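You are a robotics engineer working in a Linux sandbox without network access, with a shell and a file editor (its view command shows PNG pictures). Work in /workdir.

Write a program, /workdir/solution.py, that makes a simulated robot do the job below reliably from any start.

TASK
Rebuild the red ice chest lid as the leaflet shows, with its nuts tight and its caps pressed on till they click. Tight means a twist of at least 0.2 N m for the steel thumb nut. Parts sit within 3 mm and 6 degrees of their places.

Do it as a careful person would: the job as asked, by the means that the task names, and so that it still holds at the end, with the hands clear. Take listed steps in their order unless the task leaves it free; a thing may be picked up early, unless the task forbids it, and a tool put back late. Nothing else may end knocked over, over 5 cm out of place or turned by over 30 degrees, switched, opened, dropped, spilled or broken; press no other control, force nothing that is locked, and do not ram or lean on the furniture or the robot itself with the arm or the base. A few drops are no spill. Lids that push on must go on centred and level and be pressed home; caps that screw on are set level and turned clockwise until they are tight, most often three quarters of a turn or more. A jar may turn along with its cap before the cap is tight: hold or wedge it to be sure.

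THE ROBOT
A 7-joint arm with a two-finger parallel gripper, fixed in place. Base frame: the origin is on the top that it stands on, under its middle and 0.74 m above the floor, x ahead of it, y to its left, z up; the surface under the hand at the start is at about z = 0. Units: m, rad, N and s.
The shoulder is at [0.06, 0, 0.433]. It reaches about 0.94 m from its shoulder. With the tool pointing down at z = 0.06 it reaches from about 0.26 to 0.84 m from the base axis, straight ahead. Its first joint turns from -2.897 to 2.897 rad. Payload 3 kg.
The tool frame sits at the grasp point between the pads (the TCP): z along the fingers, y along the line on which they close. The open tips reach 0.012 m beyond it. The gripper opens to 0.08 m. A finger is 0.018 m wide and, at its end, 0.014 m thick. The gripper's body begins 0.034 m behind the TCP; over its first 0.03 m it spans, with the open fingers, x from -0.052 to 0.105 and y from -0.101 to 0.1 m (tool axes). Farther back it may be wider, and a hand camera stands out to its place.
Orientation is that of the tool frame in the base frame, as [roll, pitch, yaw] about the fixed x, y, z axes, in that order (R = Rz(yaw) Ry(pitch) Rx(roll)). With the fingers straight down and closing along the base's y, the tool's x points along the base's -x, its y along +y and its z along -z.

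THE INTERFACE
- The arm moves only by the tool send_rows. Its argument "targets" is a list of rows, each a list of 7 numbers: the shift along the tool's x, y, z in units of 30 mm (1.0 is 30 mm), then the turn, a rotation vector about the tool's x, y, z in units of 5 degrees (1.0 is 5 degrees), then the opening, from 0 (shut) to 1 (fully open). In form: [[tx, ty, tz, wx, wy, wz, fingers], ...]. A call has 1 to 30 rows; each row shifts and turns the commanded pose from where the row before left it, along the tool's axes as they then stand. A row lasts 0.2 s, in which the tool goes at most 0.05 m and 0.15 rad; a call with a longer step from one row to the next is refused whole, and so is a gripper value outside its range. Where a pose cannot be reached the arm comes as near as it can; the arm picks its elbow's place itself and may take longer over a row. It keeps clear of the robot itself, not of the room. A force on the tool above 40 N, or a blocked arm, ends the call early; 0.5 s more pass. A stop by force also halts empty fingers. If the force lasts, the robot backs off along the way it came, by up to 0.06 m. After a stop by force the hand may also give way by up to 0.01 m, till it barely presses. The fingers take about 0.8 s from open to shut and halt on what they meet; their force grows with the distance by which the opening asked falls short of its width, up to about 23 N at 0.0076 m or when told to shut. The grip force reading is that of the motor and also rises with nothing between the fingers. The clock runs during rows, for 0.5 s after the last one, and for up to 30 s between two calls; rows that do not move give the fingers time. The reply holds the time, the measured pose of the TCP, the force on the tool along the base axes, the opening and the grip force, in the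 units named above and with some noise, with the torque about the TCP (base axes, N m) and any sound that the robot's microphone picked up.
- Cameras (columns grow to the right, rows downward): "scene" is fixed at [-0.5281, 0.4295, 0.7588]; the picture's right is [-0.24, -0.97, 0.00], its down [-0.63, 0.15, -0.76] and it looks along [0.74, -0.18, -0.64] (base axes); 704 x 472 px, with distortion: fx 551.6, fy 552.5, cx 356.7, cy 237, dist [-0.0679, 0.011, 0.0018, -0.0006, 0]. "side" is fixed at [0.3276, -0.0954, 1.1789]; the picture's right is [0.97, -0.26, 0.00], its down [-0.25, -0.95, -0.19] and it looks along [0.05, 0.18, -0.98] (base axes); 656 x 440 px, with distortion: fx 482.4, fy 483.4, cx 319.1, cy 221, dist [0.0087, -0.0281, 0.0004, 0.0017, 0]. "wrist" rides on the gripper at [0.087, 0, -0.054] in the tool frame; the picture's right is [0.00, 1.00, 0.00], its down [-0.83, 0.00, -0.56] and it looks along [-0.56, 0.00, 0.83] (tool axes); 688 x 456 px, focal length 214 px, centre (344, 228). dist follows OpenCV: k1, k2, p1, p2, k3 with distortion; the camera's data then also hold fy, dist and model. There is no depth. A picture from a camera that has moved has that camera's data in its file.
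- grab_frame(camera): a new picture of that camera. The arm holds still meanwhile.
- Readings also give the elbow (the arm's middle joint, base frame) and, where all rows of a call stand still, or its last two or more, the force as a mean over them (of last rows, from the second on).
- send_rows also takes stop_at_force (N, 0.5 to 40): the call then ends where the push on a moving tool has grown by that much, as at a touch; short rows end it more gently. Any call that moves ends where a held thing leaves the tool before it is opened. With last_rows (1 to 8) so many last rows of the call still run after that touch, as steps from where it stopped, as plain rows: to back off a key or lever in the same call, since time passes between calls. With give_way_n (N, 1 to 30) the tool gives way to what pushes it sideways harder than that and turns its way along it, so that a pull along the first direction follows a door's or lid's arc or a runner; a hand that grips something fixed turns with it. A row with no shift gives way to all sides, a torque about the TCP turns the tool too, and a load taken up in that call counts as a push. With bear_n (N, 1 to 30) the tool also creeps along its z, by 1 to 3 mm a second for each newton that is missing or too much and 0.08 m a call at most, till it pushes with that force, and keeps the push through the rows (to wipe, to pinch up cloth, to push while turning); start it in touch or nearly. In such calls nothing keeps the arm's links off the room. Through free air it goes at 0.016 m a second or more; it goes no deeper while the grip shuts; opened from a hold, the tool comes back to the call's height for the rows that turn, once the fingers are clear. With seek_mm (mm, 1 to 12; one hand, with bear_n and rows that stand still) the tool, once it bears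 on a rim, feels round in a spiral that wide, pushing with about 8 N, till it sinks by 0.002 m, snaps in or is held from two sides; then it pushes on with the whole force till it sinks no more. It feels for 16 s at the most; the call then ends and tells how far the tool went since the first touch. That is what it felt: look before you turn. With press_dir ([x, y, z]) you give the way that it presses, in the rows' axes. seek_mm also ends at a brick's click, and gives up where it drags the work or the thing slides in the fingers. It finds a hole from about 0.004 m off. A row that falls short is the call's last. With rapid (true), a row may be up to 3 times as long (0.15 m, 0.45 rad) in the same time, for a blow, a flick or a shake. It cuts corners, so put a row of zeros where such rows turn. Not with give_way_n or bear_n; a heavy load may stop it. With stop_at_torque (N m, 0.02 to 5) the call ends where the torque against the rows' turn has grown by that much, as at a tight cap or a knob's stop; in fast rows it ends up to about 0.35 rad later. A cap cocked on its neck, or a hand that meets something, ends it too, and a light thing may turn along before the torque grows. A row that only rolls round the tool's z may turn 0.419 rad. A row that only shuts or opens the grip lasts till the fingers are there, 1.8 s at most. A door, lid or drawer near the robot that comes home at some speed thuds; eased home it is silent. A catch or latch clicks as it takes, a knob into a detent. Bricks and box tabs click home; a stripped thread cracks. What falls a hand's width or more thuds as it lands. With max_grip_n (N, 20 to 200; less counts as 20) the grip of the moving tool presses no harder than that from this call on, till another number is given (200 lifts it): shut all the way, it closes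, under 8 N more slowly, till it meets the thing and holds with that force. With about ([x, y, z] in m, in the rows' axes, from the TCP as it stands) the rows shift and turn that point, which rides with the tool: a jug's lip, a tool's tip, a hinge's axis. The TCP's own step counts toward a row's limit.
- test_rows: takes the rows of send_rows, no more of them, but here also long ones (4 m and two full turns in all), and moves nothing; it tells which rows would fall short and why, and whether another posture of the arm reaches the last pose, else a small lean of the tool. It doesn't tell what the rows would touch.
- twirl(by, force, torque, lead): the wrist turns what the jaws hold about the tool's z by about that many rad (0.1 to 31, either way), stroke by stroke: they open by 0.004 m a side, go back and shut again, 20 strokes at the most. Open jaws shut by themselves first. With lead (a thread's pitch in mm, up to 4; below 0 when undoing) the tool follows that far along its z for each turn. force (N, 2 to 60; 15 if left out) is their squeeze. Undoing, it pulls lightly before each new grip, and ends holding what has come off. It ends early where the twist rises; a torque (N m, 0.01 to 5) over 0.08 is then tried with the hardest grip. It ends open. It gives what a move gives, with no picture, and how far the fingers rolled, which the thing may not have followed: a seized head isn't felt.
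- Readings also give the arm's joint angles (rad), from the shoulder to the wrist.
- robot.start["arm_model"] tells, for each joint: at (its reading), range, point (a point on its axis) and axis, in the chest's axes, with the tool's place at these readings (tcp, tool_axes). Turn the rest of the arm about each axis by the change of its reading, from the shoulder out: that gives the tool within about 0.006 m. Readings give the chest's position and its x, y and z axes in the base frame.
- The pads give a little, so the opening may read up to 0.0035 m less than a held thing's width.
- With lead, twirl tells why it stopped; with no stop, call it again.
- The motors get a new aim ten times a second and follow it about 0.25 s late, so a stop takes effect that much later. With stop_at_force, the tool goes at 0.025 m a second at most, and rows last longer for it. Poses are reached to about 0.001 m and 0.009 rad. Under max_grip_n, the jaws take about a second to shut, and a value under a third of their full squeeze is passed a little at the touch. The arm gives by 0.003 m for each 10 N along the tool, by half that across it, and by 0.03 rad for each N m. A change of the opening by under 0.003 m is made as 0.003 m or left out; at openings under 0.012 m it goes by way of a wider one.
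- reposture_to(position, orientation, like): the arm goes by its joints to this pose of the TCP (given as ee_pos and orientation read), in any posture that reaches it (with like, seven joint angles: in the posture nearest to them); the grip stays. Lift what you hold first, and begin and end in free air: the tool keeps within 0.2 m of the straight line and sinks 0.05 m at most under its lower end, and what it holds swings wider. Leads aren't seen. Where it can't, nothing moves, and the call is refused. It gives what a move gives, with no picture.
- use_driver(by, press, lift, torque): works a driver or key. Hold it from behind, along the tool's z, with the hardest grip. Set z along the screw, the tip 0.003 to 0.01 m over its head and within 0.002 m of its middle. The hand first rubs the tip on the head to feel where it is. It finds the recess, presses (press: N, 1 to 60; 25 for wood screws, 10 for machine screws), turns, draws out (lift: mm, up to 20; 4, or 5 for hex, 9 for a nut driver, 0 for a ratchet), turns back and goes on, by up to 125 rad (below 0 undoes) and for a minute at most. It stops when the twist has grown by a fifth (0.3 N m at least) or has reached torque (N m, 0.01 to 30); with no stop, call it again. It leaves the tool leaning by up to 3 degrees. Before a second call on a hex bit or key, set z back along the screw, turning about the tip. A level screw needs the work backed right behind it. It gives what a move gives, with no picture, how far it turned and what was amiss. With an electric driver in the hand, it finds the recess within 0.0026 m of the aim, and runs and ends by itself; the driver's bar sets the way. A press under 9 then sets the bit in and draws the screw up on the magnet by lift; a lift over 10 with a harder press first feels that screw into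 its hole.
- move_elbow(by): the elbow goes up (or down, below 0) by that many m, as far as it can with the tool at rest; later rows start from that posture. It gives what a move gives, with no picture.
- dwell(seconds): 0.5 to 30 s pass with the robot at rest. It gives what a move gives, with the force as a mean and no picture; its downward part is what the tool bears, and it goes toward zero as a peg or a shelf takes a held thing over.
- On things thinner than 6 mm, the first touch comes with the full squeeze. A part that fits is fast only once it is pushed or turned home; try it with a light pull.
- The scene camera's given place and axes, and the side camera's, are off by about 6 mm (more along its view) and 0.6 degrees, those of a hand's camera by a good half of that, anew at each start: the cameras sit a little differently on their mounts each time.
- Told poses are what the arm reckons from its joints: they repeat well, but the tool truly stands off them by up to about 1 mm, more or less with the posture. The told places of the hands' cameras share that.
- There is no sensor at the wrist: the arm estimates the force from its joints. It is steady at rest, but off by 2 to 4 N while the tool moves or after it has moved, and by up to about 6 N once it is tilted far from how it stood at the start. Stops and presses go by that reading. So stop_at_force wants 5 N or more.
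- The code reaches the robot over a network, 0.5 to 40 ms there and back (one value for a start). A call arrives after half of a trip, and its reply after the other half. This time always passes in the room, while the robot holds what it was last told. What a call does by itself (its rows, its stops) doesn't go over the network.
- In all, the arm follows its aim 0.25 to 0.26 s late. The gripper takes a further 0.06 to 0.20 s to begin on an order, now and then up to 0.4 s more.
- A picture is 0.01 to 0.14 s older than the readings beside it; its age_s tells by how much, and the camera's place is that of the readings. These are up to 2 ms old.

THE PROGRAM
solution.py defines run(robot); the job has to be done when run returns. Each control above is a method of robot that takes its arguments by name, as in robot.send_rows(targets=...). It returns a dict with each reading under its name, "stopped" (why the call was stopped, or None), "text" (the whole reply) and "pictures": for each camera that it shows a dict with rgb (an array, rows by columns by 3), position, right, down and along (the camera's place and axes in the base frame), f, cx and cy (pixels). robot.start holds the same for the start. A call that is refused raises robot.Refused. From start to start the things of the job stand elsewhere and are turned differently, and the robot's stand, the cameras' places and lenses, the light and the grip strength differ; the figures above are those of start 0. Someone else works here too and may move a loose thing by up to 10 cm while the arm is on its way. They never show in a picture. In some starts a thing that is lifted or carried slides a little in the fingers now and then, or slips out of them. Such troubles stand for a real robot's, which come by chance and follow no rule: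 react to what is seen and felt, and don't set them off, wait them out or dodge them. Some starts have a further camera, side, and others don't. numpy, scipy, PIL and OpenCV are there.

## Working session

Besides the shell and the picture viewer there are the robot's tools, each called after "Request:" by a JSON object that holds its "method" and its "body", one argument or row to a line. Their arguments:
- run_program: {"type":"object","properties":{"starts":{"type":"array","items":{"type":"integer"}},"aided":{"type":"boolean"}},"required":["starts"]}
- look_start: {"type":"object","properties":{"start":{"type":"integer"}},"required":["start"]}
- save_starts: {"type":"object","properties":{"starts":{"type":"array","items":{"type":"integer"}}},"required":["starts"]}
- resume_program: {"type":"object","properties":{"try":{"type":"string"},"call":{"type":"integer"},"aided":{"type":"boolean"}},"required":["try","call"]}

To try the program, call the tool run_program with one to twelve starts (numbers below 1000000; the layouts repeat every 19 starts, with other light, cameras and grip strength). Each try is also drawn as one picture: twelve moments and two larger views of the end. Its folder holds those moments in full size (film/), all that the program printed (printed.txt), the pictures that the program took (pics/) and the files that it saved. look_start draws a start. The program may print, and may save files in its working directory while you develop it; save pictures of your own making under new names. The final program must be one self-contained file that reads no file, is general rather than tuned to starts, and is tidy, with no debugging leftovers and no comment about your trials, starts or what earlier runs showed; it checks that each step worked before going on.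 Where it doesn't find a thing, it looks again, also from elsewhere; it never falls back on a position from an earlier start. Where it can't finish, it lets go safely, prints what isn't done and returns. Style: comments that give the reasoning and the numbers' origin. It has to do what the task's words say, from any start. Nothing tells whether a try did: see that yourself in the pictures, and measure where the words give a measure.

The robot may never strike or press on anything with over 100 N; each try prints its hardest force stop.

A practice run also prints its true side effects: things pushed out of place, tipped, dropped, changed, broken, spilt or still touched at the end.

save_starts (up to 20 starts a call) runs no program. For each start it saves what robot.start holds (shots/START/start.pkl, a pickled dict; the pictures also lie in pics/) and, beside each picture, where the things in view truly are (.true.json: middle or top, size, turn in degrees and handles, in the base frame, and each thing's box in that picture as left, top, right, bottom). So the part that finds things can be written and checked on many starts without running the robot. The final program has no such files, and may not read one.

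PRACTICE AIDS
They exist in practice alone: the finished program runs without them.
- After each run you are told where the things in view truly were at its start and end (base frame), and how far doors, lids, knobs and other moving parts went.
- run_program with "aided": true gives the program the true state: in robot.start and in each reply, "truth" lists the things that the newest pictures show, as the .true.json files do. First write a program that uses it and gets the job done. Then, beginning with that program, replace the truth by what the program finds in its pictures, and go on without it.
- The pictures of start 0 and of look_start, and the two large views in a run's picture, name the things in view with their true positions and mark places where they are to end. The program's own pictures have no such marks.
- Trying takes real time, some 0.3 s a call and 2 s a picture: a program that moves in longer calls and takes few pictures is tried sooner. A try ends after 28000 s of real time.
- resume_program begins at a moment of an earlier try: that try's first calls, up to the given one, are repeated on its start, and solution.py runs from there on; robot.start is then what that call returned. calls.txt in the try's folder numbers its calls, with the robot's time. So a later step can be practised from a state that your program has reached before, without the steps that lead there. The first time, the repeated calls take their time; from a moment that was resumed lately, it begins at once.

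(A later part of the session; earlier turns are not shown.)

```bash
cd /workdir; cat dev/src/30_shapes.py dev/src/50_bench.py
```

```text
# ---------------------------------------------------------------------------
# The things of the job. Sizes are measured in the hand camera's pictures.
# ---------------------------------------------------------------------------

def oblong(left, right, near, far):
    return np.array([(left, near), (right, near), (right, far), (left, far)], float)


def centred(width, length, x=0.0):
    return oblong(x - width / 2, x + width / 2, -length / 2, length / 2)


def circle(radius, x=0.0, y=0.0, sides=24):
    """A polygon whose sides touch the circle."""
    angles = np.arange(sides) * 2 * np.pi / sides
    return np.c_[np.cos(angles), np.sin(angles)] * radius / np.cos(np.pi / sides) + (x, y)


def along_outline(outline, z, spacing, corner=0.0):
    """Rows of (point, tangent, outward normal) along a counter-clockwise outline, and their sides."""
    rows, sides = [], []
    for side, (a, b) in enumerate(zip(outline, np.roll(outline, -1, 0))):
        length, (tx, ty) = np.linalg.norm(b - a) - 2 * corner, unit(b - a)
        count = max(1, round(length / spacing))
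        for place in corner + (np.arange(count) + 0.5) / count * length:
            rows.append([(a[0] + tx * place, a[1] + ty * place, z), (tx, ty, 0), (ty, -tx, 0)])
            sides.append(side)
    return np.array(rows), np.array(sides)


class Solid:
    """A convex outline drawn out from z = low to z = high in a frame."""

    def __init__(self, outline, low, high, frame=np.eye(4), spacing=2 * MM):
        count, up = len(outline), np.array([0, 0, 1.0])
        way = unit(np.roll(outline, -1, 0) - outline)
        normals = np.vstack([np.c_[way[:, 1], -way[:, 0], np.zeros(count)], -up, up])
        offsets = np.r_[(normals[:count, :2] * outline).sum(1), -low, high]
        rows, faces, creases = [], [], []
        for z, lid in ((low, count), (high, count + 1)):
            rim, sides = along_outline(outline, z, spacing)
            rows += list(rim)
            faces += [(side, lid) for side in sides]
            creases += [True] * len(rim)
        # Upright edges count only where they bound the picture: a drum has no others.
        steps = max(1, round((high - low) / spacing))
        for side, z in product(range(count), low + (np.arange(steps) + 0.5) / steps * (high - low)):
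            before = (side - 1) % count
            rows.append([(*outline[side], z), up, unit(normals[side] + normals[before])])
            faces.append((before, side))
            creases.append(False)
        self.rows, self.faces, self.creases = np.array(rows) @ frame[:3, :3].T, np.array(faces), np.array(creases)
        self.rows[:, 0] += frame[:3, 3]
        self.normals = normals @ frame[:3, :3].T
        self.offsets = offsets + self.normals @ frame[:3, 3]
        self.corners = carry(frame, [(*corner, z) for corner in outline for z in (low, high)])

    def box(self, pose=np.eye(4), pad=0.0):
        return Box(self.corners.min(0), self.corners.max(0), pose, pad)

    def edges(self, eye):
        facing = (self.normals @ eye > self.offsets)[self.faces].sum(1)
        return self.rows[(facing == 1) | ((facing == 2) & self.creases)]

    def covers(self, eye, points):
        """Whether each point lies in this solid, or behind it as seen from the eye."""
        inside = self.offsets + 0.1 * MM - points @ self.normals.T
        rate = (eye - points) @ self.normals.T
        reach = inside / np.where(np.abs(rate) < 1e-12, 1e-12, rate)
        return np.where(rate < 0, reach, 0).max(1).clip(0) < np.where(rate >= 0, reach, 1).min(1)


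class Cushion(Solid):
    """A block whose edges are rounded off. Only its outline in a picture is sharp."""

    def __init__(self, width, length, height, rounding=3.6 * MM):
        super().__init__(centred(width, length), 0, height, spacing=3 * MM)
        self.rounding = rounding
        inner = np.array([width, length, height]) / 2 - rounding
        off_corners = (np.abs((self.rows[:, 0] - (0, 0, height / 2)) * self.rows[:, 1]) < inner).all(1)
        self.rows, self.faces = self.rows[off_corners], self.faces[off_corners]
        self.rows[:, 2] = self.normals[self.faces].sum(1)
        self.rows[:, 0] -= rounding * self.rows[:, 2]

    def edges(self, eye):
        inner_faces = self.normals @ eye > self.offsets - self.rounding
        rows = self.rows[inner_faces[self.faces].sum(1) == 1]
        outward = unit(np.cross(rows[:, 1], rows[:, 0] - eye))
        rows[:, 2] = outward * np.sign((outward * rows[:, 2]).sum(1, keepdims=True))
        rows[:, 0] += self.rounding * rows[:, 2]
        return rows


class Shape:
    """Solids, and marks such as holes on their upper faces. The origin is on the underside."""

    def __init__(self, solids, marks=()):
        self.solids = solids
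        self.marks = np.concatenate([np.empty((0, 3, 3)), *marks])
        self.corners = np.vstack([np.empty((0, 3))] + [solid.corners for solid in solids])
        self.radius, self.height = np.linalg.norm(self.corners[:, :2], axis=1).max(), self.corners[:, 2].max()

    def edges(self, eye):
        """Rows of (point, tangent, outward normal) for all that shows from the eye."""
        rows = [self.marks]
        for solid in self.solids:
            shown = solid.edges(eye)
            for other in self.solids:
                if other is not solid:
                    shown = shown[~other.covers(eye, shown[:, 0])]
            rows.append(shown)
        return np.concatenate(rows)

    @cached_property
    def spheres(self):
        """Rows of (x, y, z, radius) that line the underside and each solid's edges, 16 mm apart at most."""
        rows = []
        for box in (solid.box() for solid in self.solids):
            inner = np.maximum(box.half - 3.5 * MM, 0)
            centres = lattice(*[np.linspace(-half, half, 1 + int(np.ceil(half / 0.008))) for half in inner])
            on_edge, centres = (np.abs(centres) == inner).sum(1) > 1, carry(box.frame, centres)
            rows += [(*centre, 4 * MM) for centre in centres[on_edge | (centres[:, 2] < 5 * MM)]]
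        return np.array(sorted(rows, key=lambda row: (row[0] // 0.04, row[1])))


def holes(z, *circles):
    return [along_outline(circle(*(np.array(hole) * MM), sides=12), z * MM, 1)[0] for hole in circles]


def block(left, right, near, far, low, high, spacing=2):
    return Solid(oblong(left, right, near, far) * MM, low * MM, high * MM, spacing=spacing * MM)


def drum(radius, low, high, frame=np.eye(4)):
    return Solid(circle(radius * MM), low * MM, high * MM, frame)


# The shell's frame: on the table under its middle, x along it and y toward its hinge side.
DECK = 26 * MM
POCKET_FLOOR = 8 * MM
STUD_TOP = 43 * MM
POCKETS = [(-88.5 * MM, 92 * MM), (-29.5 * MM, 66 * MM), (29.5 * MM, 66 * MM), (88.5 * MM, 92 * MM)]  # x, length
POCKET_WIDTH = 43 * MM
STUDS = np.array([(-85, 77), (85, 77), (0, -77)]) * MM
POSTS = lattice((-129, 129), (-32, 32)) * MM
RIM = along_outline(centred(292 * MM, 192 * MM), DECK, 6 * MM, corner=15 * MM)[0]
POCKET_RIMS = [along_outline(centred(POCKET_WIDTH, length, x), DECK, 6 * MM, corner=4 * MM)[0] * [[1], [1], [-1]]
               for x, length in POCKETS]
SHELL_SIZE = np.array([148 * MM, 98 * MM, DECK])

KNUCKLE = shift(0, 25 * MM, 6 * MM) @ turn(y=np.pi / 2)
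MOUNTING_HOLES = holes(8, (3.85, 0, 0), (2.9, -18, 0), (2.9, 18, 0))
SHAPES = {
    "long foam": Shape([Cushion(41.4 * MM, 90.4 * MM, 30.5 * MM)]),
    "short foam": Shape([Cushion(41.4 * MM, 64.4 * MM, 30.5 * MM)]),
    "hinge": Shape([block(-25, 25, -13, 20, 0, 8), drum(6, -25, -11.5, KNUCKLE), drum(6, 11.5, 25, KNUCKLE)],
                   MOUNTING_HOLES),
    "latch": Shape([block(-26, 26, -24, 13, 0, 8), block(-12.5, 12.5, -29, -24, 0, 10),
                    block(-12.5, 12.5, -35, -24, 10, 15)], MOUNTING_HOLES),
    "nut": Shape([drum(12, 7, 18), drum(9, 0, 7)], holes(18, (3.5, 0, 0))),
    "liner": Shape([block(-141, 141, -47, 47, 0, 4, 6), block(-115.5, 115.5, -52.7, 52.7, 0, 14.6, 6),
                    block(-35, 35, -8.7, 8.7, 14.6, 31, 4)], holes(4, *[(3.8, *post / MM) for post in POSTS])),
    "leaflet": Shape([block(-210, 210, 0, 193, 0, 2, 50)]),   # its foot
    "cap": Shape([drum(8.75, 0, 17)]),
    # For carrying: the bare shell, built round its two middle pockets, and the finished lid.
    "shell": Shape([block(-148, 148, 33, 98, 0, 26), block(-148, 148, -98, -33, 0, 26), block(-8, 8, -33, 33, 0, 26),
                    block(-148, -51, -33, 33, 0, 26), block(51, 148, -33, 33, 0, 26)]
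                   + [block(x - 3, x + 3, y - 3, y + 3, 26, 43) for x, y in np.vstack([STUDS, POSTS]) / MM]),
    "lid": Shape([block(-148, 148, -98, 98, 0, 26), block(-141, 141, -53, 53, 26, 41), block(-35, 35, -8.7, 8.7, 41, 57),
                  block(-110, 110, 64, 108, 26, 38), block(-26, 26, -112, -64, 26, 41)]
                 + [block(x - 12, x + 12, y - 12, y + 12, 34, 52) for x, y in STUDS / MM]
                 + [block(x - 9, x + 9, y - 9, y + 9, 30, 47) for x, y in POSTS / MM]),
}
WHOLE = ("shell", "lid")
NEEDED = {"long foam": 2, "short foam": 2, "hinge": 2, "latch": 1, "nut": 3, "liner": 1, "cap": 4}
# Kinds that may be taken for each other from afar, the large ones first.
RIVALS = (("liner",), ("long foam", "short foam"), ("hinge", "latch"), ("nut", "cap"))
# The turn after which a part looks the same.
PERIOD = {"long foam": np.pi, "short foam": np.pi, "hinge": 2 * np.pi, "latch": 2 * np.pi, "liner": np.pi,
          "nut": 0, "cap": 0, "shell": 2 * np.pi, "lid": 2 * np.pi}
# The heights at which a part shows its footprint. Steel sides mirror the wood: only tops count.
LEVELS = {"long foam": (0.003, 0.029), "short foam": (0.003, 0.029), "hinge": (0.002, 0.008), "latch": (0.008,),
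          "liner": (0.001, 0.014), "leaflet": (0.002,), "nut": (0.018,), "cap": (0.004, 0.017)}


@dataclass(eq=False)
class Part:
    kind: str
    pose: np.ndarray
    merit: float = 0.0   # how well it matched its pattern from afar; 1 once it was checked from close by

    @property
    def shape(self):
        return SHAPES[self.kind]

    @property
    def spheres(self):
        return np.c_[carry(self.pose, self.shape.spheres[:, :3]), self.shape.spheres[:, 3]]

    def box(self, pad=0.0):
        return Box(self.shape.corners.min(0), self.shape.corners.max(0), self.pose, pad)

    def boxes(self, pad=0.0):
        return [solid.box(self.pose, pad) for solid in self.shape.solids]

    def within(self, frame):
        """The same part, given that its pose is one in this frame."""
        return Part(self.kind, frame @ self.pose, self.merit)

# ---------------------------------------------------------------------------
# What stands where, and the looks that find it out.
# ---------------------------------------------------------------------------

LEAFLET_LEAN = turn(x=60 * DEG)
LEAFLET_SIZE = (0.21, 0.306)   # half its width, and its length up the slope


class Bench:
    """The state of the workplace. Its frame is the nest's, with y pointing away from the robot."""

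    CELL = 5 * MM
    LINE = np.arange(-0.9, 0.9, CELL)   # the cells' places along either axis

    def __init__(self):
        self.frame = None
        self.nest = None       # the shell's pose between its cleats
        self.shell = None
        self.leaflet = None    # the middle of its lower edge
        self.wood = None       # the cells that have been seen as bare table
        self.bounds = None     # how far the table has been seen to reach: right, near, far
        self.loose = []        # parts on the table
        self.mounted = []      # parts on the shell, with poses in the shell's frame
        self.held = None       # the part in the hand, with its pose in the tool frame
        self.phantoms = []     # what looked like a part from afar, but not from close by
        self.reserved = []     # boxes round places that are to stay free

    def discard(self, part):
        self.loose.remove(part)
        self.phantoms.append(part)

    def leave(self, part):
        """Note that a part now lies on the table."""
        if part.kind in WHOLE:
            self.shell = part.pose
        else:
            self.loose.append(part)

    def settle(self, shell, views, paleness):
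        """Begin the bench anew from the shell's pose."""
        self.nest = self.shell = self.frame = shell
        if carry(inverse(shell), [(*AXIS, 0)])[0, 1] > 0:
            self.frame = shell @ turn(z=np.pi)
        self.wood = None
        self.see_table(views, paleness)

    def wood_in(self, view, paleness):
        """The cells that a view shows as wood, which is much redder than the pale things."""
        x, y = np.meshgrid(self.LINE, self.LINE)
        pixels = view.project(carry(self.frame, np.stack([x, y, 0 * x], -1)))
        wood = sample(view.redness * view.clear, pixels) > paleness + 0.28
        return binary_erosion(wood, iterations=1 + int(view.doubt / self.CELL))

    def see_table(self, views, paleness):
        """Extend the table's known bounds by the rows and columns that hold 10 cm of wood."""
        self.wood = np.any([self.wood_in(view, paleness) for view in views]
                           + [self.wood] * (self.wood is not None), 0)
        self.bounds = []
        for axis, side in ((0, 1), (1, -1), (1, 1)):
            lacking = (self.wood.sum(axis) * self.CELL < 0.1) & (side * self.LINE > 0.3)
            self.bounds.append(side * np.abs(self.LINE[lacking]).min(initial=0.9))

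    def is_table(self, points):
        """For each set of points, whether all are over the table and most have been seen bare."""
        local = carry(inverse(self.frame), points)[..., :2]
        bare = sample(self.wood.astype(np.float32), (local - self.LINE[0]) / self.CELL)
        return (bare.mean(-1) > 0.6) & (local[..., 1].min(-1) > self.bounds[1] + 0.01)

    def furniture(self):
        """What the arm keeps off besides the job: walls, leaflets and the neighbouring job.

        Walls stand where the table ends, behind and to the right. Until the leaflet
        has been seen it may be 8 cm along and 3 cm across from its place behind the nest. The
        neighbouring job fills the table from 0.4 m left of the nest's middle on.
        """
        right, _, far = self.bounds
        behind, (half, length) = self.frame @ shift(y=0.236), LEAFLET_SIZE
        stand, along, across = (behind, 0.08, 0.03) if self.leaflet is None else (self.leaflet, 0, 0)
        return [Box((-half - along, 0, -0.2), (half + along, length, across), stand @ LEAFLET_LEAN, 8 * MM),
                Box((-0.8, 0, -0.2), (-0.29, length, 0.015), behind @ LEAFLET_LEAN),
                Box((-1.2, -0.15, 0), (-0.4, 0.3, 0.045), self.frame),
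                Box((-1.2, -0.15, 0), (-0.46, 0.3, 0.2), self.frame),
                Box((-2, far, 0), (2, 2, 2), self.frame, 5 * MM),
                Box((right, -2, 0), (2, 2, 2), self.frame, 5 * MM)]

    def cleats(self):
        """The four strips of the nest, 12 mm high."""
        ends = [((-45, 99, 0), (45, 114, 12)), ((149, -38, 0), (164, 38, 12))]
< truncated lines 298-308 >
...nted for box in part.within(shell).boxes(pad)]

    def obstacles(self, *but):
        """All that stands in the hand's way, but for what it holds and the parts named."""
        if self.shell is None:
            return []
        lifted = any(part and part.kind in WHOLE for part in (self.held, *but))
        loose = [part.box(2 * MM) for part in self.loose if part not in but]
        return self.furniture() + self.cleats() + ([] if lifted else self.shell_boxes()) + loose

    def shell_edges(self, view, pose):
        """The deck's rim and the rims of its empty pockets, as far as they show."""
        rows = np.concatenate([RIM] + POCKET_RIMS)
        return rows[view.shows(carry(pose, rows[:, 0]), STAND + self.mounted_boxes(pose, 2 * MM))]

    def shell_in(self, view, near):
        """The shell's pose as one close view shows it round a point, or None.

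        It includes the play of the arm's joints in that posture, so it suits the next move only.
        """
        fit = EdgeFit([view], self.shell_edges, self.shell, (2.5 * MM, 2.5 * MM, 0.5 * MM, 0, 0, 1 * DEG),
                      bright=True, pivot=shift(*near))
        note("shell", round(fit.support, 2), fit.count, fit.change * fit.spread / MM, fit.doubt / MM)
        return shift(z=-fit.pose[2, 3]) @ fit.pose if fit.support > 0.7 and fit.count > 15 else None

    def find_leaflet(self, views, deck_colour):
        """Place the leaflet by its footprint, then more closely by the edges of its white sheet."""
        plan = Plan(views, self.frame, (-0.34, 0.16), (0.32, 0.46), deck_colour, STAND)
        found = plan.best("leaflet", *plan.match("leaflet", np.arange(-6, 7) * DEG))
        half, length = LEAFLET_SIZE
        rows = along_outline(oblong(-half, half, 0, length), 0, 0.012)[0] @ LEAFLET_LEAN[:3, :3].T
        rows = rows[rows[:, 0, 2] < 0.12]
        near = [view for view in views if apart(view.pose, found.pose) < 0.5]
        fit = EdgeFit(near, lambda view, pose: rows[view.shows(carry(pose, rows[:, 0]), STAND)],
                      found.pose, (0.04, 0.005, 0, 0, 0, 1.5 * DEG), bright=True)
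        if fit.count > 30 and apart(fit.pose, self.frame @ shift(y=0.236)) < 0.1:
            self.leaflet = fit.pose
        found.pose, found.merit = fit.pose, fit.support
        return found

    def parts_in(self, views, deck_colour, low=None, high=None):
        """The parts that the views show on the table, or on a stretch of it."""
        right, near, far = self.bounds
        low = np.maximum((-0.39, near), (-1, -1) if low is None else low)
        high = np.minimum((right, far), (1, 1) if high is None else high)
        shell = self.shell_boxes()[:1] + self.mounted_boxes(self.shell)
        plan = Plan(views, self.frame, low, high, deck_colour, STAND + self.furniture() + shell)
        for box in self.cleats() + shell:
            plan.exclude(box)
        parts = plan.parts()
        for part, phantom in product(parts, self.phantoms):
            if apart(part.pose, phantom.pose) < 8 * MM:
                part.merit /= 2
        return parts


class Eyes:
    """Aims the hand camera and keeps the bench up to date."""

    def __init__(self, arm, bench):
        self.arm, self.bench = arm, bench
        self.lens = Camera(arm.robot.start["pictures"]["wrist"])   # in the tool frame
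        self.lens.pose = inverse(arm.pose) @ self.lens.pose
        self.mount = np.eye(4)
        self.deck_colour = np.array([125.0, 110.0, 90.0])   # beige; measured once the shell is found

    @property
    def paleness(self):
        return np.log(self.deck_colour[0] / self.deck_colour[1])

    def snap(self):
        picture = self.arm.robot.grab_frame(camera="wrist")["pictures"]["wrist"]
        screens = self.bench.held.within(self.arm.pose).boxes(3 * MM) if self.bench.held else []
        return View(picture, self.mount, past_hand(self.lens, self.arm.opening), 0.0, screens)

    def aims(self, target, distances, tilts=(0, 20, -20, 40), rows=(130, 210)):
        """Tool poses that show the target in the picture's middle column, from all sides."""
        poses = []
        for distance, tilt, row, yaw in product(distances, tilts, rows, np.arange(0, 360, 30)):
            ray = self.lens.pose[:3, :3] @ unit(np.array([0, (row - self.lens.centre[1]) / self.lens.focal[1], 1]))
            poses.append(shift(*target) @ turn(z=yaw * DEG) @ DOWN @ turn(y=tilt * DEG)
                         @ shift(*-(self.lens.eye + distance * ray)))
        return np.array(poses)

    def sharpness(self, poses, points):
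        """For each tool pose and each point on a level face, the pixels to a millimetre; 0 if unseen."""
        clear = cv2.erode(past_hand(self.lens, self.arm.opening), np.ones((25, 25), np.uint8), borderValue=0)
        local = carry(np.linalg.inv(poses), points)
        seen = sample(clear, self.lens.project(local)) > 0
        eyes = carry(poses, [self.lens.eye])[:, 0]
        for box in STAND + (self.bench.furniture() if self.bench.shell is not None else []):
            seen &= ~box.hides(eyes[:, None], points)
        distance = np.linalg.norm(points - eyes[:, None], axis=-1)
        steep = np.maximum(eyes[:, None, 2] - points[:, 2], 0) / distance
        return seen * self.lens.focal[0] * MM / distance * np.sqrt(steep)

    def look(self, poses, worth):
        """Take a picture from the worthiest of the poses that the arm can take with 12 mm to spare."""
        boxes = [Box(-box.half, box.half, box.frame, box.pad + 0.012) for box in self.bench.obstacles()]
        usable = (worth > 0) & (self.arm.hand_gap(poses, self.arm.opening, boxes, self.arm.load) > 6 * MM)
        order = [i for i in np.argsort(-worth) if usable[i]]
        for first in range(0, min(len(order), 320), 16):
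            batch = order[first:first + 16]
            postures, costs = self.arm.postures(poses[batch][:, None], self.arm.opening, boxes, self.arm.load)
            gain = worth[batch] / worth[order[0]] - 0.15 * costs
            for k in [k for k in np.argsort(-gain) if np.isfinite(costs[k])][:3]:
                try:
                    self.arm.travel(poses[batch[k]], postures[k])
                except Trouble:
                    if self.arm.dropped:
                        raise
                    continue
                return self.snap()
        return None

    def look_anew(self, target, points, distance, before):
        """A picture of the points round a target, from another side than the views `before`."""
        poses = self.aims(target, (distance, distance + 0.04))
        worth = np.minimum(self.sharpness(poses, points), 1.2).mean(1)
        for view in before:
            turned = wrap(np.array([heading(pose) for pose in poses]) - heading(self.tool_of(view)))
            worth *= np.clip(np.abs(turned), 0.1, 1.3)
        return self.look(poses, worth)

    def look_round(self, target, points, distances):
        """Pictures of the points round a target, each from another side."""
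        views = []
        for distance in distances:
            views += filter(None, [self.look_anew(target, points, distance, views)])
        return views

    def tool_of(self, view):
        return view.told @ inverse(self.lens.pose)

    # -- the shell --

    def find_shell(self):
        """Guess from the first pictures; where that misleads, add some from high above and guess again."""
        pictures = self.arm.robot.start["pictures"]
        views = [View(picture, clear=past_hand(self.lens, WIDE) if camera == "wrist" else None)
                 for camera, picture in pictures.items()]
        inward = np.append(AXIS + unit(self.arm.pose[:2, 3] - AXIS) * 0.33, 0.38)
        for again in range(3):
            for guess in shell_guesses(views)[:1 + again]:
                if self.study_shell(guess, views):
                    return
            for yaw in np.arange(again * 45, 360, 90) * DEG:
                poses = np.array([shift(*inward) @ turn(z=yaw + more) @ DOWN for more in (0, 0.3, -0.3)])
                views += filter(None, [self.look(poses, np.ones(3))])
        raise Trouble("the lid shell was not found")

    def study_shell(self, guess, views):
        """Look at the shell from five sides, which also calibrates the camera's mount."""
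        bench, matches, close, taken = self.bench, [], [], []
        bench.settle(guess, views, self.paleness)
        rims = np.concatenate([RIM] + POCKET_RIMS)[::4, 0]
        for distance in (0.26, 0.17, 0.15, 0.17, 0.15):
            view = self.look_anew((*bench.shell[:2, 3], DECK), carry(bench.shell, rims), distance, taken)
            if view is None:
                continue
            taken.append(view)
            # Before the first calibration the camera's distance is uncertain too: try three.
            starts = [(0, (8 * MM, 8 * MM, 4 * MM, 0.005, 0.005, 2 * DEG))] if matches else [
                (z, (0.025, 0.025, 4 * MM, 0.005, 0.005, 5 * DEG)) for z in (-7 * MM, 0, 7 * MM)]
            fit = max((EdgeFit([view], bench.shell_edges, shift(z=z) @ bench.shell, spread, bright=True)
                       for z, spread in starts), key=lambda fit: fit.support)
            note("study", round(fit.support, 2), fit.count)
            if fit.support < 0.7 or fit.count < 60:
                views.append(view)
                if not matches:
                    return False
                continue
            matches += fit.matches
            close.append(view)
            self.mount, bench.shell = calibrate(matches, self.mount, bench.shell)
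            for view in close:
                view.pose = view.told @ self.mount
            bench.settle(bench.shell, views + close, self.paleness)
        if len(close) < 3:
            return False
        bench.nest = bench.shell = self.hinge_side_out(close)
        self.views = close
        ribs = carry(bench.shell, lattice((-0.059, 0, 0.059), np.linspace(-0.06, 0.06, 7), (DECK,)))
        self.deck_colour = np.median([colour for view in close for colour in
                                      sample(view.rgb, view.project(ribs)[None])[0][view.shows(ribs, STAND)]], axis=0)
        return True

    def hinge_side_out(self, views):
        """Turn the shell's frame half round if its studs and pins stand where plain deck should be."""
        patch = lattice(np.arange(-5, 6) * MM, np.arange(-5, 6) * MM, (DECK,))
        marks = [(x + pin, y, 0) for (x, y), pin in product(STUDS, (-18 * MM, 0, 18 * MM))]
        roughness = []
        for pose in (self.bench.shell, self.bench.shell @ turn(z=np.pi)):
            patches = [(view, carry(pose, patch + mark)) for view, mark in product(views, marks)]
            greens = [sample(view.rgb, view.project(points)[None])[0, :, 1] for view, points in patches
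                      if view.shows(points, STAND).all()]
            roughness.append(np.median([green.std() / green.mean() for green in greens] or [0]))
        return self.bench.shell @ turn(z=np.pi * (roughness[1] > roughness[0]))

    def follow_shell(self):
        """Measure the shell anew from two sides: work on it shifts it, and so may other people."""
        bench, views = self.bench, []
        for distances, doubts in (((0.17, 0.17), (4 * MM, 20 * MM)), ((0.28, 0.28), (20 * MM,))):
            views += self.look_round((*bench.shell[:2, 3], DECK), carry(bench.shell, RIM[::4, 0]), distances)
            guesses = [bench.shell] if len(doubts) > 1 else [
                guess @ turn(z=np.pi * (guess[:, 0] @ bench.shell[:, 0] < 0)) for guess in shell_guesses(views)[:3]]
            for guess, doubt in product(guesses, doubts):
                fit = EdgeFit(views, bench.shell_edges, guess, (doubt, doubt, 0, 0, 0, doubt / 0.15), bright=True)
                note("follow", round(fit.support, 2), fit.count, (inverse(bench.shell) @ fit.pose)[:2, 3] / MM, heading(inverse(bench.shell) @ fit.pose) / DEG)
                if fit.support > 0.7 and fit.count > 60:
                    bench.shell = fit.pose
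                    return views
        raise Trouble("the shell was not found again")

    # -- the table --

    def table_points(self, cell):
        """Points of the table, between the neighbouring job and the walls, that the arm might reach."""
        right, near, far = self.bench.bounds
        points = carry(self.bench.frame, lattice(np.arange(-0.36, right - 0.02, cell),
                                                 np.arange(near + 0.02, far - 0.02, cell), (0.01,)))
        taken = np.any([box.distance(points) < 0 for box in STAND + self.bench.furniture() + self.bench.shell_boxes()], 0)
        return points[~taken & (np.linalg.norm(points[:, :2] - AXIS, axis=1) < 0.95)]

    def cover(self, views, enough=0.5):
        """Add pictures until they show all of the table with `enough` pixels to a millimetre."""
        points = self.table_points(0.04)
        poses = np.concatenate([self.aims(target, (0.3,), (0, -20, 30), (170,))[k % 2::2]
                                for k, target in enumerate(self.table_points(0.12))])
        poses = poses[self.arm.hand_gap(poses, self.arm.opening, self.bench.obstacles()) > 0.02]
        covers, wanted = self.sharpness(poses, points) > enough, np.ones(len(points), bool)
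        while len(views) < 24:
            for view in views:
                wanted &= self.sharpness(self.tool_of(view)[None], points)[0] < 0.95 * enough
            worth = (covers & wanted).sum(1).astype(float)
            view = self.look(poses, worth * (worth >= 2))
            if view is None:
                break
            views.append(view)
            self.bench.see_table([view], self.paleness)

    def survey(self, views):
        """List all loose parts. Once the leaflet is placed, more of the table is known to be open."""
        self.cover(views)
        if self.bench.leaflet is None:
            self.bench.find_leaflet(views, self.deck_colour)
            self.cover(views)
        self.bench.loose = self.bench.parts_in(views, self.deck_colour)
        note("survey", len(views), [(p.kind, p.pose[:2, 3].round(3).tolist(), round(float(p.merit), 2)) for p in self.bench.loose])

    def search(self, place, radius=0.13):
        """List anew the parts round a place; by default as far as someone may have moved one."""
        bench, points = self.bench, self.table_points(0.02)
        points = points[np.linalg.norm(points[:, :2] - place[:2], axis=1) < radius]
        views = self.look_round((*place[:2], 0), points, (0.22, 0.22, 0.18))
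        middle = carry(inverse(bench.frame), [place])[0, :2]
        found = bench.parts_in(views, self.deck_colour, middle - radius - 0.16, middle + radius + 0.16)

        def near(part):
            return np.linalg.norm(part.pose[:2, 3] - place[:2]) < radius

        bench.loose = [part for part in bench.loose if not near(part)] + [part for part in found if near(part)]
        note("search", place, len(views), [(p.kind, p.pose[:2, 3].round(3).tolist(), round(float(p.merit), 2)) for p in found if near(p)])
```

```bash
cd /workdir; cat dev/src/60_hands.py
```

```text
# ---------------------------------------------------------------------------
# Picking parts up and setting them down.
# ---------------------------------------------------------------------------

def in_hand(part_pose, tool, grip):
    """The part's pose in the tool frame once the pads have centred it and lie flat on it."""
    pose = inverse(tool) @ part_pose
    middle, axis = carry(pose, [grip.middle])[0], pose[:3, :3] @ grip.axis
    swing = np.cross(axis, (0, np.sign(axis[1]), 0))
    swing = unit(swing) * np.arcsin(np.linalg.norm(swing))
    return shift(middle[0], 0, middle[2]) @ turn(*swing) @ shift(*-middle) @ pose


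def attitude(yaw, tilt=0, roll=0):
    """The hand with its camera toward `yaw`, leaning back by `tilt` and sideways by `roll` (degrees)."""
    return turn(z=yaw * DEG) @ DOWN @ turn(y=tilt * DEG) @ turn(x=roll * DEG)


class Grip:
    """A way to take a part that lies flat. It is given in mm and degrees, in the part's frame.

    The pads close at (x, y) on two faces `width` apart, the camera toward `yaw`, the lowest
    fingertip `tips` above the underside. For tight places the hand may lean back (`tilt`), or
    stand turned (`skew`) or off the middle (`aside`): closing then draws the light part into
    line. The price is 0 for the best grip, and under 1 for upright ones.
    """

    def __init__(self, x, y, tips, yaw, width, price, tilt=0, skew=0, aside=0):
        self.width = width * MM
        self.span = (width + 2 * abs(aside) + 30 * abs(np.sin(skew * DEG))) * MM
        self.middle = np.array([x * MM, y * MM, tips * MM + TIP * np.cos(tilt * DEG) + FINGER * abs(np.sin(tilt * DEG))])
        self.axis = turn(z=yaw * DEG)[:3, 1]
        self.pose = shift(*self.middle) @ attitude(yaw + skew, tilt) @ shift(y=aside * MM)
        self.price = price + bool(tilt) + abs(tilt) / 40 + bool(skew or aside) + abs(skew) / 15 + abs(aside) / 16

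    @property
    def held(self):
        return in_hand(np.eye(4), self.pose, self)


@cache
def grips_for(kind):
    tilts, across, along = (0, 15, -15, 30, 43), (90, -90), (0, 180)
    if "foam" in kind:
        # 12 mm of the block between the pads, which is as much as will stand proud of the deck.
        ys = (0, -20, 20) if kind == "long foam" else (0, -10, 10)
        grips = [Grip(0, y, 17, yaw, 41, abs(y) / 60, tilt) for y, yaw, tilt in product(ys, across, tilts)]
        grips += [Grip(0, y, 17, yaw, 41, abs(y) / 60, tilt, aside=aside)
                  for y, yaw, tilt, aside in product(ys, across, (0, 20), (-8, 8, -16, 16))]
        if kind == "short foam":
            grips += [Grip(0, 0, 17, yaw, 64, 0.6, tilt) for yaw, tilt in product(along, tilts)]
        return grips
    if kind in ("hinge", "latch"):
        # By the ends of the row of holes, so that a push on the stud cannot tip the plate.
        if kind == "hinge":
            holds = [(0, 1, 90, 50, 0), (0, 9, 90, 50, 0.7), (0, 3.5, 0, 33, 1.5), (-18, 9, 0, 44, 1.5), (18, 9, 0, 44, 1.5)]
        else:
            holds = [(0, -1, 90, 52, 0), (0, -9, 90, 52, 0.7), (0, -11, 0, 48, 1.5)]
        return [Grip(x, y, 1.5, yaw + half, width, price, tilt, skew=skew)
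                for (x, y, yaw, width, price), half, tilt, skew in product(holds, along, tilts, (0, -20, 20))]
    if kind == "liner":
        return [Grip(x, 0, 16.5, yaw, 17.4, abs(x) / 30, tilt) for x, yaw, tilt in product((0, -15, 15), along, tilts)]
    if kind == "shell":   # by the rib between the middle pockets, 2 mm off their floors
        return [Grip(0, y, 10, yaw, 16, abs(y) / 20, tilt) for y, yaw, tilt in product((0, -10, 10), across, tilts)]
    if kind == "lid":     # by the liner's handle, across it or end to end
        return [Grip(0, 0, 42, yaw, width, price, tilt) for yaws, width, price in ((along, 17.4, 0), (across, 70, 0.5))
                for yaw, tilt in product(yaws, tilts)]
    # At 9 mm the fingertips stay above the latch's hook beside a nut, and the liner's back beside a cap.
    width, yaws = 24 if kind == "nut" else 17.5, range(0, 360, 15)
    return ([Grip(0, 0, 9, yaw, width, 0, tilt) for yaw, tilt in product(yaws, tilts)]
            + [Grip(0, 0, 3, yaw, width, 1, tilt) for yaw, tilt in product(range(0, 360, 5), (34, 38, 42))]
            + [Grip(0, 0, 9, yaw, width, 1, tilt, aside=aside) for yaw, tilt, aside in product(yaws, (0, 30), (-20, 20))])


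@cache
def touches_for(kind):
    """Poses, in the part's frame, in which the shut fingers stand on its top; and their prices."""
    spots = {"hinge": [(0, 4, 8), (0, -7, 8), (-17, 0, 8), (17, 0, 8), (-18, 22, 12), (18, 22, 12)],
             "latch": [(0, -5, 8), (0, 7, 8), (-18, -14, 8), (18, -14, 8)],
             "liner": [(0, 0, 31), (-80, 0, 14.6), (80, 0, 14.6)]}.get(kind, [(0, 0, SHAPES[kind].height / MM)])
    leans = [(0, 0), (20, 0), (-15, 0), (35, 0), *product((0, 15), (-32, -26, -15, 15, 26, 32))]
    poses, prices = [], []
    for (rank, spot), yaw, (tilt, roll) in product(enumerate(spots), range(0, 360, 10), leans):
        hand = attitude(yaw, tilt, roll)
        lowest = np.array([-FINGER * np.sign(hand[2, 0].round(3)), -14 * MM * np.sign(hand[2, 1].round(3)), TIP])
        poses.append(shift(*np.array(spot) * MM) @ hand @ shift(*-lowest))
        prices.append(rank / 10 + (abs(tilt) + abs(roll)) / 30)
    return np.array(poses), np.array(prices)


def part_edges(kind, screens=()):
    """For EdgeFit: the edges of a part that show in a view."""
    def edges(view, pose):
        rows = SHAPES[kind].edges(carry(inverse(pose), [view.eye])[0])
        return rows[view.shows(carry(pose, rows[:, 0]), screens)]
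    return edges


def fit_part(views, part, doubt, screens=()):
    """Fit a part that lies flat within `doubt` of its pose."""
    swing = min(12 * DEG, doubt / part.shape.radius) if PERIOD[part.kind] else 0
    return EdgeFit(views, part_edges(part.kind, STAND + list(screens)), part.pose, (doubt, doubt, 0, 0, 0, swing))


@dataclass(eq=False)
class Reach:
    """How to get at a part: the way leads along the fingers to the grip."""
    part: Part
    grip: Grip
    opening: float
    way: Way
    lift: Way = None   # the way by which the part could have come down


class Hands:
    """Takes and leaves parts."""

    HOVER = 0.075   # this far back from a grip, the part is in the middle of the hand's picture
    LIFT = 0.05     # carried this high, a part clears everything on the table or on the shell
    TOUCH = 6       # N; the force reading wanders by up to 4 N while the arm moves
    REGRIP = 8.0    # the price of a grip that has to be changed before the part can be mounted

    def __init__(self, arm, bench, eyes):
        self.arm, self.bench, self.eyes = arm, bench, eyes
        self.grip = None
        self.origin = None    # where the held part was taken from
        self.way_out = []     # tool poses that lead from the work back to free air
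        self.doubted = None   # the pose of the part that last seemed to have moved under the hand

    def hold(self, part):
        self.bench.held = part
        self.arm.load = NOTHING if part is None else part.spheres

    def shut(self, kind):
        """Hard parts get the full grip, foam no more than it takes to hold it safely."""
        self.arm.set_fingers(0, max_grip_n=22 if "foam" in kind else 200)

    def feels(self, kind, grip):
        """Whether the shut fingers have the part. Foam gives by about 17 mm, the pads by up to 3.5 mm."""
        give = 30 * MM if "foam" in kind else 5 * MM
        return grip.width - give < self.arm.opening < grip.width + 3 * MM

    def carefully(self, stopped=None):
        """Check a move that was made with a part in the hand."""
        kind = self.bench.held.kind
        if self.arm.dropped or not self.feels(kind, self.grip):
            raise Trouble(f"the {kind} slipped out of the fingers")
        if stopped:
            raise Trouble(f"a move with the {kind} was stopped: {stopped}")

    def back_out(self):
        """Go back to free air; gives the reason if that fails."""
        poses, self.way_out = self.way_out, []
        return self.arm.move(*poses, step=0.02) if poses else None

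    # -- picking --

    def reaches(self, part, grips, boxes):
        """The free ways to those grips, with 7 mm beside each pad or, at a price, 3 mm."""
        own = part.boxes(-0.5 * MM) if PERIOD[part.kind] else []
        for span, (room, penalty) in product({grip.span for grip in grips}, ((14 * MM, 0), (6 * MM, 0.5))):
            some, opening = [grip for grip in grips if grip.span == span], min(WIDE, span + room)
            ways = np.array([[part.pose @ grip.pose @ shift(z=-back) for back in (self.HOVER, 0.03, 0)] for grip in some])
            postures, costs = self.arm.postures(ways, opening, boxes + own)
            costs += penalty + 100 * np.maximum(0, 8 * MM - self.arm.hand_gap(ways[:, -1], opening, boxes, table=False))
            for grip, poses, posture, cost in zip(some, ways, postures, costs):
                if np.isfinite(cost):
                    yield Reach(part, grip, opening, Way(cost + grip.price, poses, posture))

    def lifting(self, held, tool, grip, boxes):
        """The way by which a part, gripped at this tool pose, could have come down."""
        return self.arm.way_in([tool], grip.width, boxes, held.spheres, self.LIFT)

    def plan_pick(self, part, onward=lambda grip: 0.0, ignoring=()):
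        """The cheapest Reach for a part, or None. `onward` gives the cost of going on from a grip."""
        boxes, grips = self.bench.obstacles(part, *ignoring), grips_for(part.kind)
        best, enough = None, np.inf   # reaches that cost more than `enough` will hardly be better in all
        for price in sorted({int(grip.price) for grip in grips}):
            if price > enough:
                break
            found = self.reaches(part, [grip for grip in grips if int(grip.price) == price], boxes)
            for reach in sorted(found, key=lambda reach: reach.way.cost):
                if reach.way.cost > enough:
                    break
                there, further = reach.way.cost, onward(reach.grip)
                reach.way.cost += further
                if best is None or reach.way.cost < best.way.cost:
                    reach.lift = self.lifting(Part(part.kind, reach.grip.held), reach.way.poses[-1], reach.grip, boxes)
                if reach.lift:
                    best, enough = reach, there + (further if further >= self.REGRIP else further / 2)
        return best

    def inspect(self, part, view):
        """Measure a part in a close view; the first time, try the kinds it may have been taken for."""
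        if part.kind in WHOLE:
            pose = self.bench.shell_in(view, part.pose[:3, 3])
            if pose is None:
                self.eyes.follow_shell()
                raise Trouble("the shell had moved")
            part.pose = pose
            return
        guesses = [part]
        if part.merit < 1:
            middle = part.box().frame
            for kind in next(rivals for rivals in RIVALS if part.kind in rivals):
                centre = Part(kind, np.eye(4)).box().frame[:3, 3]
                guesses += [Part(kind, middle @ turn(z=yaw) @ shift(-centre[0], -centre[1], -middle[2, 3]))
                            for yaw in ((0, np.pi) if PERIOD[kind] > np.pi else (0,)) if yaw or kind != part.kind]
        fits = [fit_part([view], guess, 8 * MM) for guess in guesses]
        best = np.argmax([fit.support + 0.06 * (guess is part) for fit, guess in zip(fits, guesses)])
        note("inspect", [(g.kind, round(f.support, 2), f.count) for g, f in zip(guesses, fits)], (fits[best].pose[:3, 3] - part.pose[:3, 3]) / MM)
        if fits[best].support < 0.45 or fits[best].count < 15:
            self.bench.discard(part)
            raise Missing(f"the {part.kind} is not where it was seen", part.pose)
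        part.kind, part.pose, part.merit = guesses[best].kind, fits[best].pose, 1.0

    def has_moved(self, part):
        """A last look before closing: an oblong part may have slid along the pads unfelt."""
        if not PERIOD[part.kind] or part.kind in WHOLE or (
                self.doubted is not None and differ(self.doubted, part.pose) < 3 * MM):
            return False
        fit = fit_part([self.eyes.snap()], part, 8 * MM)
        note("last look", round(fit.support, 2), fit.count, (fit.pose[:3, 3] - part.pose[:3, 3]) / MM)
        self.doubted = part.pose if fit.support < 0.3 or apart(fit.pose, part.pose) > 3 * MM else None
        return self.doubted is not None

    def pick(self, reach):
        """Look once more from above a part, take it and lift it. Gives False if it has to be planned anew."""
        arm, part, grip = self.arm, reach.part, reach.grip
        kind, hover, boxes = part.kind, reach.way.poses[0], self.bench.obstacles(part)
        arm.set_fingers(reach.opening)
        arm.travel(hover, reach.way.posture)
        self.inspect(part, self.eyes.snap())
        goal = part.pose @ grip.pose
        if not PERIOD[kind]:
            goal[:3, :3] = hover[:3, :3]
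        if (part.kind != kind or differ(goal, reach.way.poses[-1]) > 0.03
                or arm.hand_gap(goal[None], reach.opening, boxes)[0] < -1.5 * MM):
            return False
        self.way_out = [goal @ shift(z=-self.HOVER)]
        stopped = arm.move(goal @ shift(z=-0.035))
        for force in (self.TOUCH, 1.5 * self.TOUCH) * (not stopped):   # the first stop may be a false one
            stopped = arm.move(goal, stop_at_force=force)
            if not stopped:
                break
        if np.linalg.norm(arm.pose[:3, 3] - goal[:3, 3]) > 2.5 * MM:
            arm.vain.append(goal)
            raise Missing(f"the fingers did not get down to the {kind}", part.pose)
        if self.has_moved(part):
            self.back_out()
            return False
        self.shut(kind)
        if not self.feels(kind, grip):
            width = arm.opening
            arm.set_fingers(reach.opening)
            raise Missing(f"the fingers closed to {width / MM:.0f} mm on the {kind}", part.pose)
        self.bench.loose = [other for other in self.bench.loose if other is not part]
        self.grip, self.origin = grip, part.pose
        self.hold(Part(kind, in_hand(part.pose, arm.pose, grip), 1.0))
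        if way := self.lifting(self.bench.held, arm.aim, grip, boxes):
            self.way_out = list(way.poses[-2::-1])
        self.carefully(self.back_out())
        return True

    def take(self, plan):
        """Pick what `plan()` gives, again if a close look changes the plan. Gives whether there was one."""
        for _ in range(6):
            reach = plan()
            if reach is None or self.pick(reach):
                return reach is not None
        raise Trouble("a part would not lie still")

    # -- setting down --

    def plan_place(self, places, held, grip, prices=0.0):
        """The cheapest Way that sets the held part down in one of the poses, or None."""
        return self.arm.way_in([place @ inverse(held.pose) for place in places], min(WIDE, grip.width + 6 * MM),
                               self.bench.obstacles(held), held.spheres, self.LIFT, prices)

    def bring(self, way):
        """Carry the held part along a way until it is over the end."""
        self.arm.travel(way.poses[0], way.posture)
        self.way_out = list(way.poses[-2::-1])
        self.carefully(self.arm.move(*way.poses[1:-1], step=0.02))

    def let_go(self):
        self.arm.set_fingers(self.grip.width + 6 * MM)
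        self.hold(None)

    def free_places(self, kind, yaws, boxes, margin):
        """Poses in which a part would lie on bare table, `margin` off the boxes."""
        body = SHAPES[kind].spheres
        body = body[body[:, 2] < 6 * MM]
        places = np.array([level(*spot[:2], heading(self.bench.frame) + yaw)
                           for spot, yaw in product(self.eyes.table_points(0.03), yaws)])
        places = places[self.bench.is_table(carry(places, body[:, :3]))]
        return places[clearance(boxes + STAND, carry(places, body[:, :3]), body[:, 3]) > margin]

    def awkwardness(self, part, spots):
        """How hard the part would be to take at each spot: for walls, neighbours and the arm's reach."""
        cramped = np.min([box.distance(spots + (0, 0, 0.08)) for box in self.bench.furniture() + STAND], 0)
        crowded = np.min([box.distance(spots) for box in self.bench.obstacles(part)], 0) - part.shape.radius
        stretch = np.abs(np.linalg.norm(spots[:, :2] - AXIS, axis=1) - 0.48)
        return 10 * (np.maximum(0, 0.125 - cramped) + np.maximum(0, 0.03 - crowded) + np.maximum(0, stretch - 0.18))

    def put_aside(self, onward=lambda grip: 0.0):
        """Set the held part down on a free spot near by, from which it can be taken in a good grip."""
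        arm, bench, held = self.arm, self.bench, self.bench.held
        yaws = np.arange(0, 360, 30) * DEG
        places = self.free_places(held.kind, yaws if PERIOD[held.kind] else (0,), bench.obstacles() + bench.reserved, 0.015)
        spots = places[:, :3, 3]
        price = np.linalg.norm(spots[:, :2] - arm.pose[:2, 3], axis=1) + self.awkwardness(held, spots)
        # Each spot is tried in all its free turns; the place that the part came from comes last.
        choices = [places[(spots == spot).all(1)] for spot in dict.fromkeys(map(tuple, spots[np.argsort(price)]))][:12]
        for choice in choices + [[self.origin]]:
            if not PERIOD[held.kind]:
                choice = [choice[0] @ turn(z=yaw) for yaw in yaws]
            way = self.plan_place(choice, held, self.grip)
            if way is None:
                continue
            part = Part(held.kind, choice[way.choice], 1.0)
            reach = self.plan_pick(part, onward)
            if apart(part.pose, self.origin) < MM or (reach and reach.way.cost < self.REGRIP):
                self.bring(way)
                self.carefully(arm.move(shift(z=8 * MM) @ way.poses[-1]))
                for _ in range(2):   # the first stop may be a false one
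                    if arm.pose[2, 3] > way.poses[-1][2, 3] + 2 * MM:
                        arm.move(shift(z=-1 * MM) @ way.poses[-1], step=0.003, stop_at_force=self.TOUCH)
                        self.carefully()
                self.let_go()
                bench.leave(part)
                self.back_out()
                return
        raise Trouble(f"there is no free spot for the {held.kind}")

    def clear(self, areas, parts):
        """Move parts out of the way, to places outside the areas."""
        kept = self.bench.reserved
        self.bench.reserved = kept + areas
        try:
            for part in parts:
                if self.take(lambda: self.plan_pick(part)):
                    self.put_aside()
        finally:
            self.bench.reserved = kept

    def make_way(self, reach):
        """Move the parts that block a Reach or the lift after it; gives whether there were any."""
        body = Part(reach.part.kind, reach.grip.held)
        lift = np.concatenate([np.linspace(a, b, 8) for a, b in zip(reach.lift.poses, reach.lift.poses[1:])])
        blockers = [part for part in self.bench.loose if part is not reach.part and min(
            self.arm.hand_gap(reach.way.poses, reach.opening, [part.box(3 * MM)], table=False).min(),
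            self.arm.hand_gap(lift, reach.grip.width, [part.box(3 * MM)], body.spheres, table=False).min()) < 0]
        blockers = [part for part in blockers if self.plan_pick(part)]
        self.clear([body.within(pose).box(0.06) for pose in reach.lift.poses], blockers)
        return bool(blockers)

    def plan_drag(self, part):
        """The Way that sets the shut fingers on a part and slides it to a handier spot, or None."""
        arm, boxes = self.arm, self.bench.obstacles(part)
        touches, prices = touches_for(part.kind)
        touches = part.pose @ touches
        gaps = arm.hand_gap(touches, 0, boxes, table=False)
        prices = prices + 100 * np.maximum(0, 8 * MM - gaps)
        order = [k for k in np.argsort(prices) if gaps[k] > 0][:300]
        if not order:
            return None
        ways = np.array([[touch @ shift(z=-self.HOVER), touch] for touch in touches[order]])
        costs = arm.postures(ways, 0, boxes)[1] + prices[order]
        ways = ways[[k for k in np.argsort(costs)[:12] if np.isfinite(costs[k])]]
        moves = np.array([(far * np.cos(angle), far * np.sin(angle), 0)
                          for far, angle in product((0.03, 0.06, 0.09, 0.13), np.arange(0, 360, 15) * DEG)])
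        # On its way the part must come no closer to anything than it is now, or than 5 mm.
        body = part.spheres
        swept = body[:, :3] + np.linspace(0, moves, 9, axis=1)[:, :, None]
        gaps = clearance(boxes + STAND, swept, body[:, 3])
        moves = moves[(gaps.min(1) > min(gaps[0, 0], 5 * MM) - 0.5 * MM) & self.bench.is_table(swept[:, -1])]
        price = self.awkwardness(part, part.pose[:3, 3] + moves) + np.linalg.norm(moves, axis=1)
        for move in moves[np.argsort(price)[:16]] if len(ways) else ():
            paths = np.array([[hover, touch, shift(*move / 2) @ touch, shift(*move) @ touch, shift(*move) @ hover]
                              for hover, touch in ways])
            postures, costs = arm.postures(paths, 0, boxes)
            best = np.argmin(costs + np.arange(len(costs)) / 10)
            if np.isfinite(costs[best]) and self.plan_pick(Part(part.kind, shift(*move) @ part.pose), ignoring=[part]):
                return Way(costs[best], paths[best], postures[best])
        return None

    def drag(self, part, way):
        """Slide a part along a Way, pressing with 5 N: the rubber tips grip it better than the table does."""
        arm, before = self.arm, part.pose
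        arm.set_fingers(0)
        arm.travel(way.poses[0], way.posture)
        self.inspect(part, self.eyes.snap())
        if differ(part.pose, before) > 0.02:
            return
        hover, touch, _, end, away = shift(*part.pose[:3, 3] - before[:3, 3]) @ way.poses
        self.way_out = [hover]
        stopped = arm.move(shift(z=4 * MM) @ touch @ shift(z=-0.02)) or arm.move(shift(z=4 * MM) @ touch, stop_at_force=8)
        if stopped:
            arm.vain.append(touch)
            raise Missing(f"the fingers did not get down to the {part.kind}", part.pose)
        arm.move(shift(z=-2 * MM) @ touch, step=0.002)
        note("touch", (arm.pose[:3, 3] - touch[:3, 3]) / MM)
        arm.move(shift(z=-2 * MM) @ end, step=0.005, stop_at_force=15)
        part.pose = shift(*(arm.pose - touch)[:2, 3]) @ part.pose
        self.way_out = [shift(z=6 * MM) @ arm.aim, arm.aim @ shift(z=-self.HOVER)]
        self.back_out()
```

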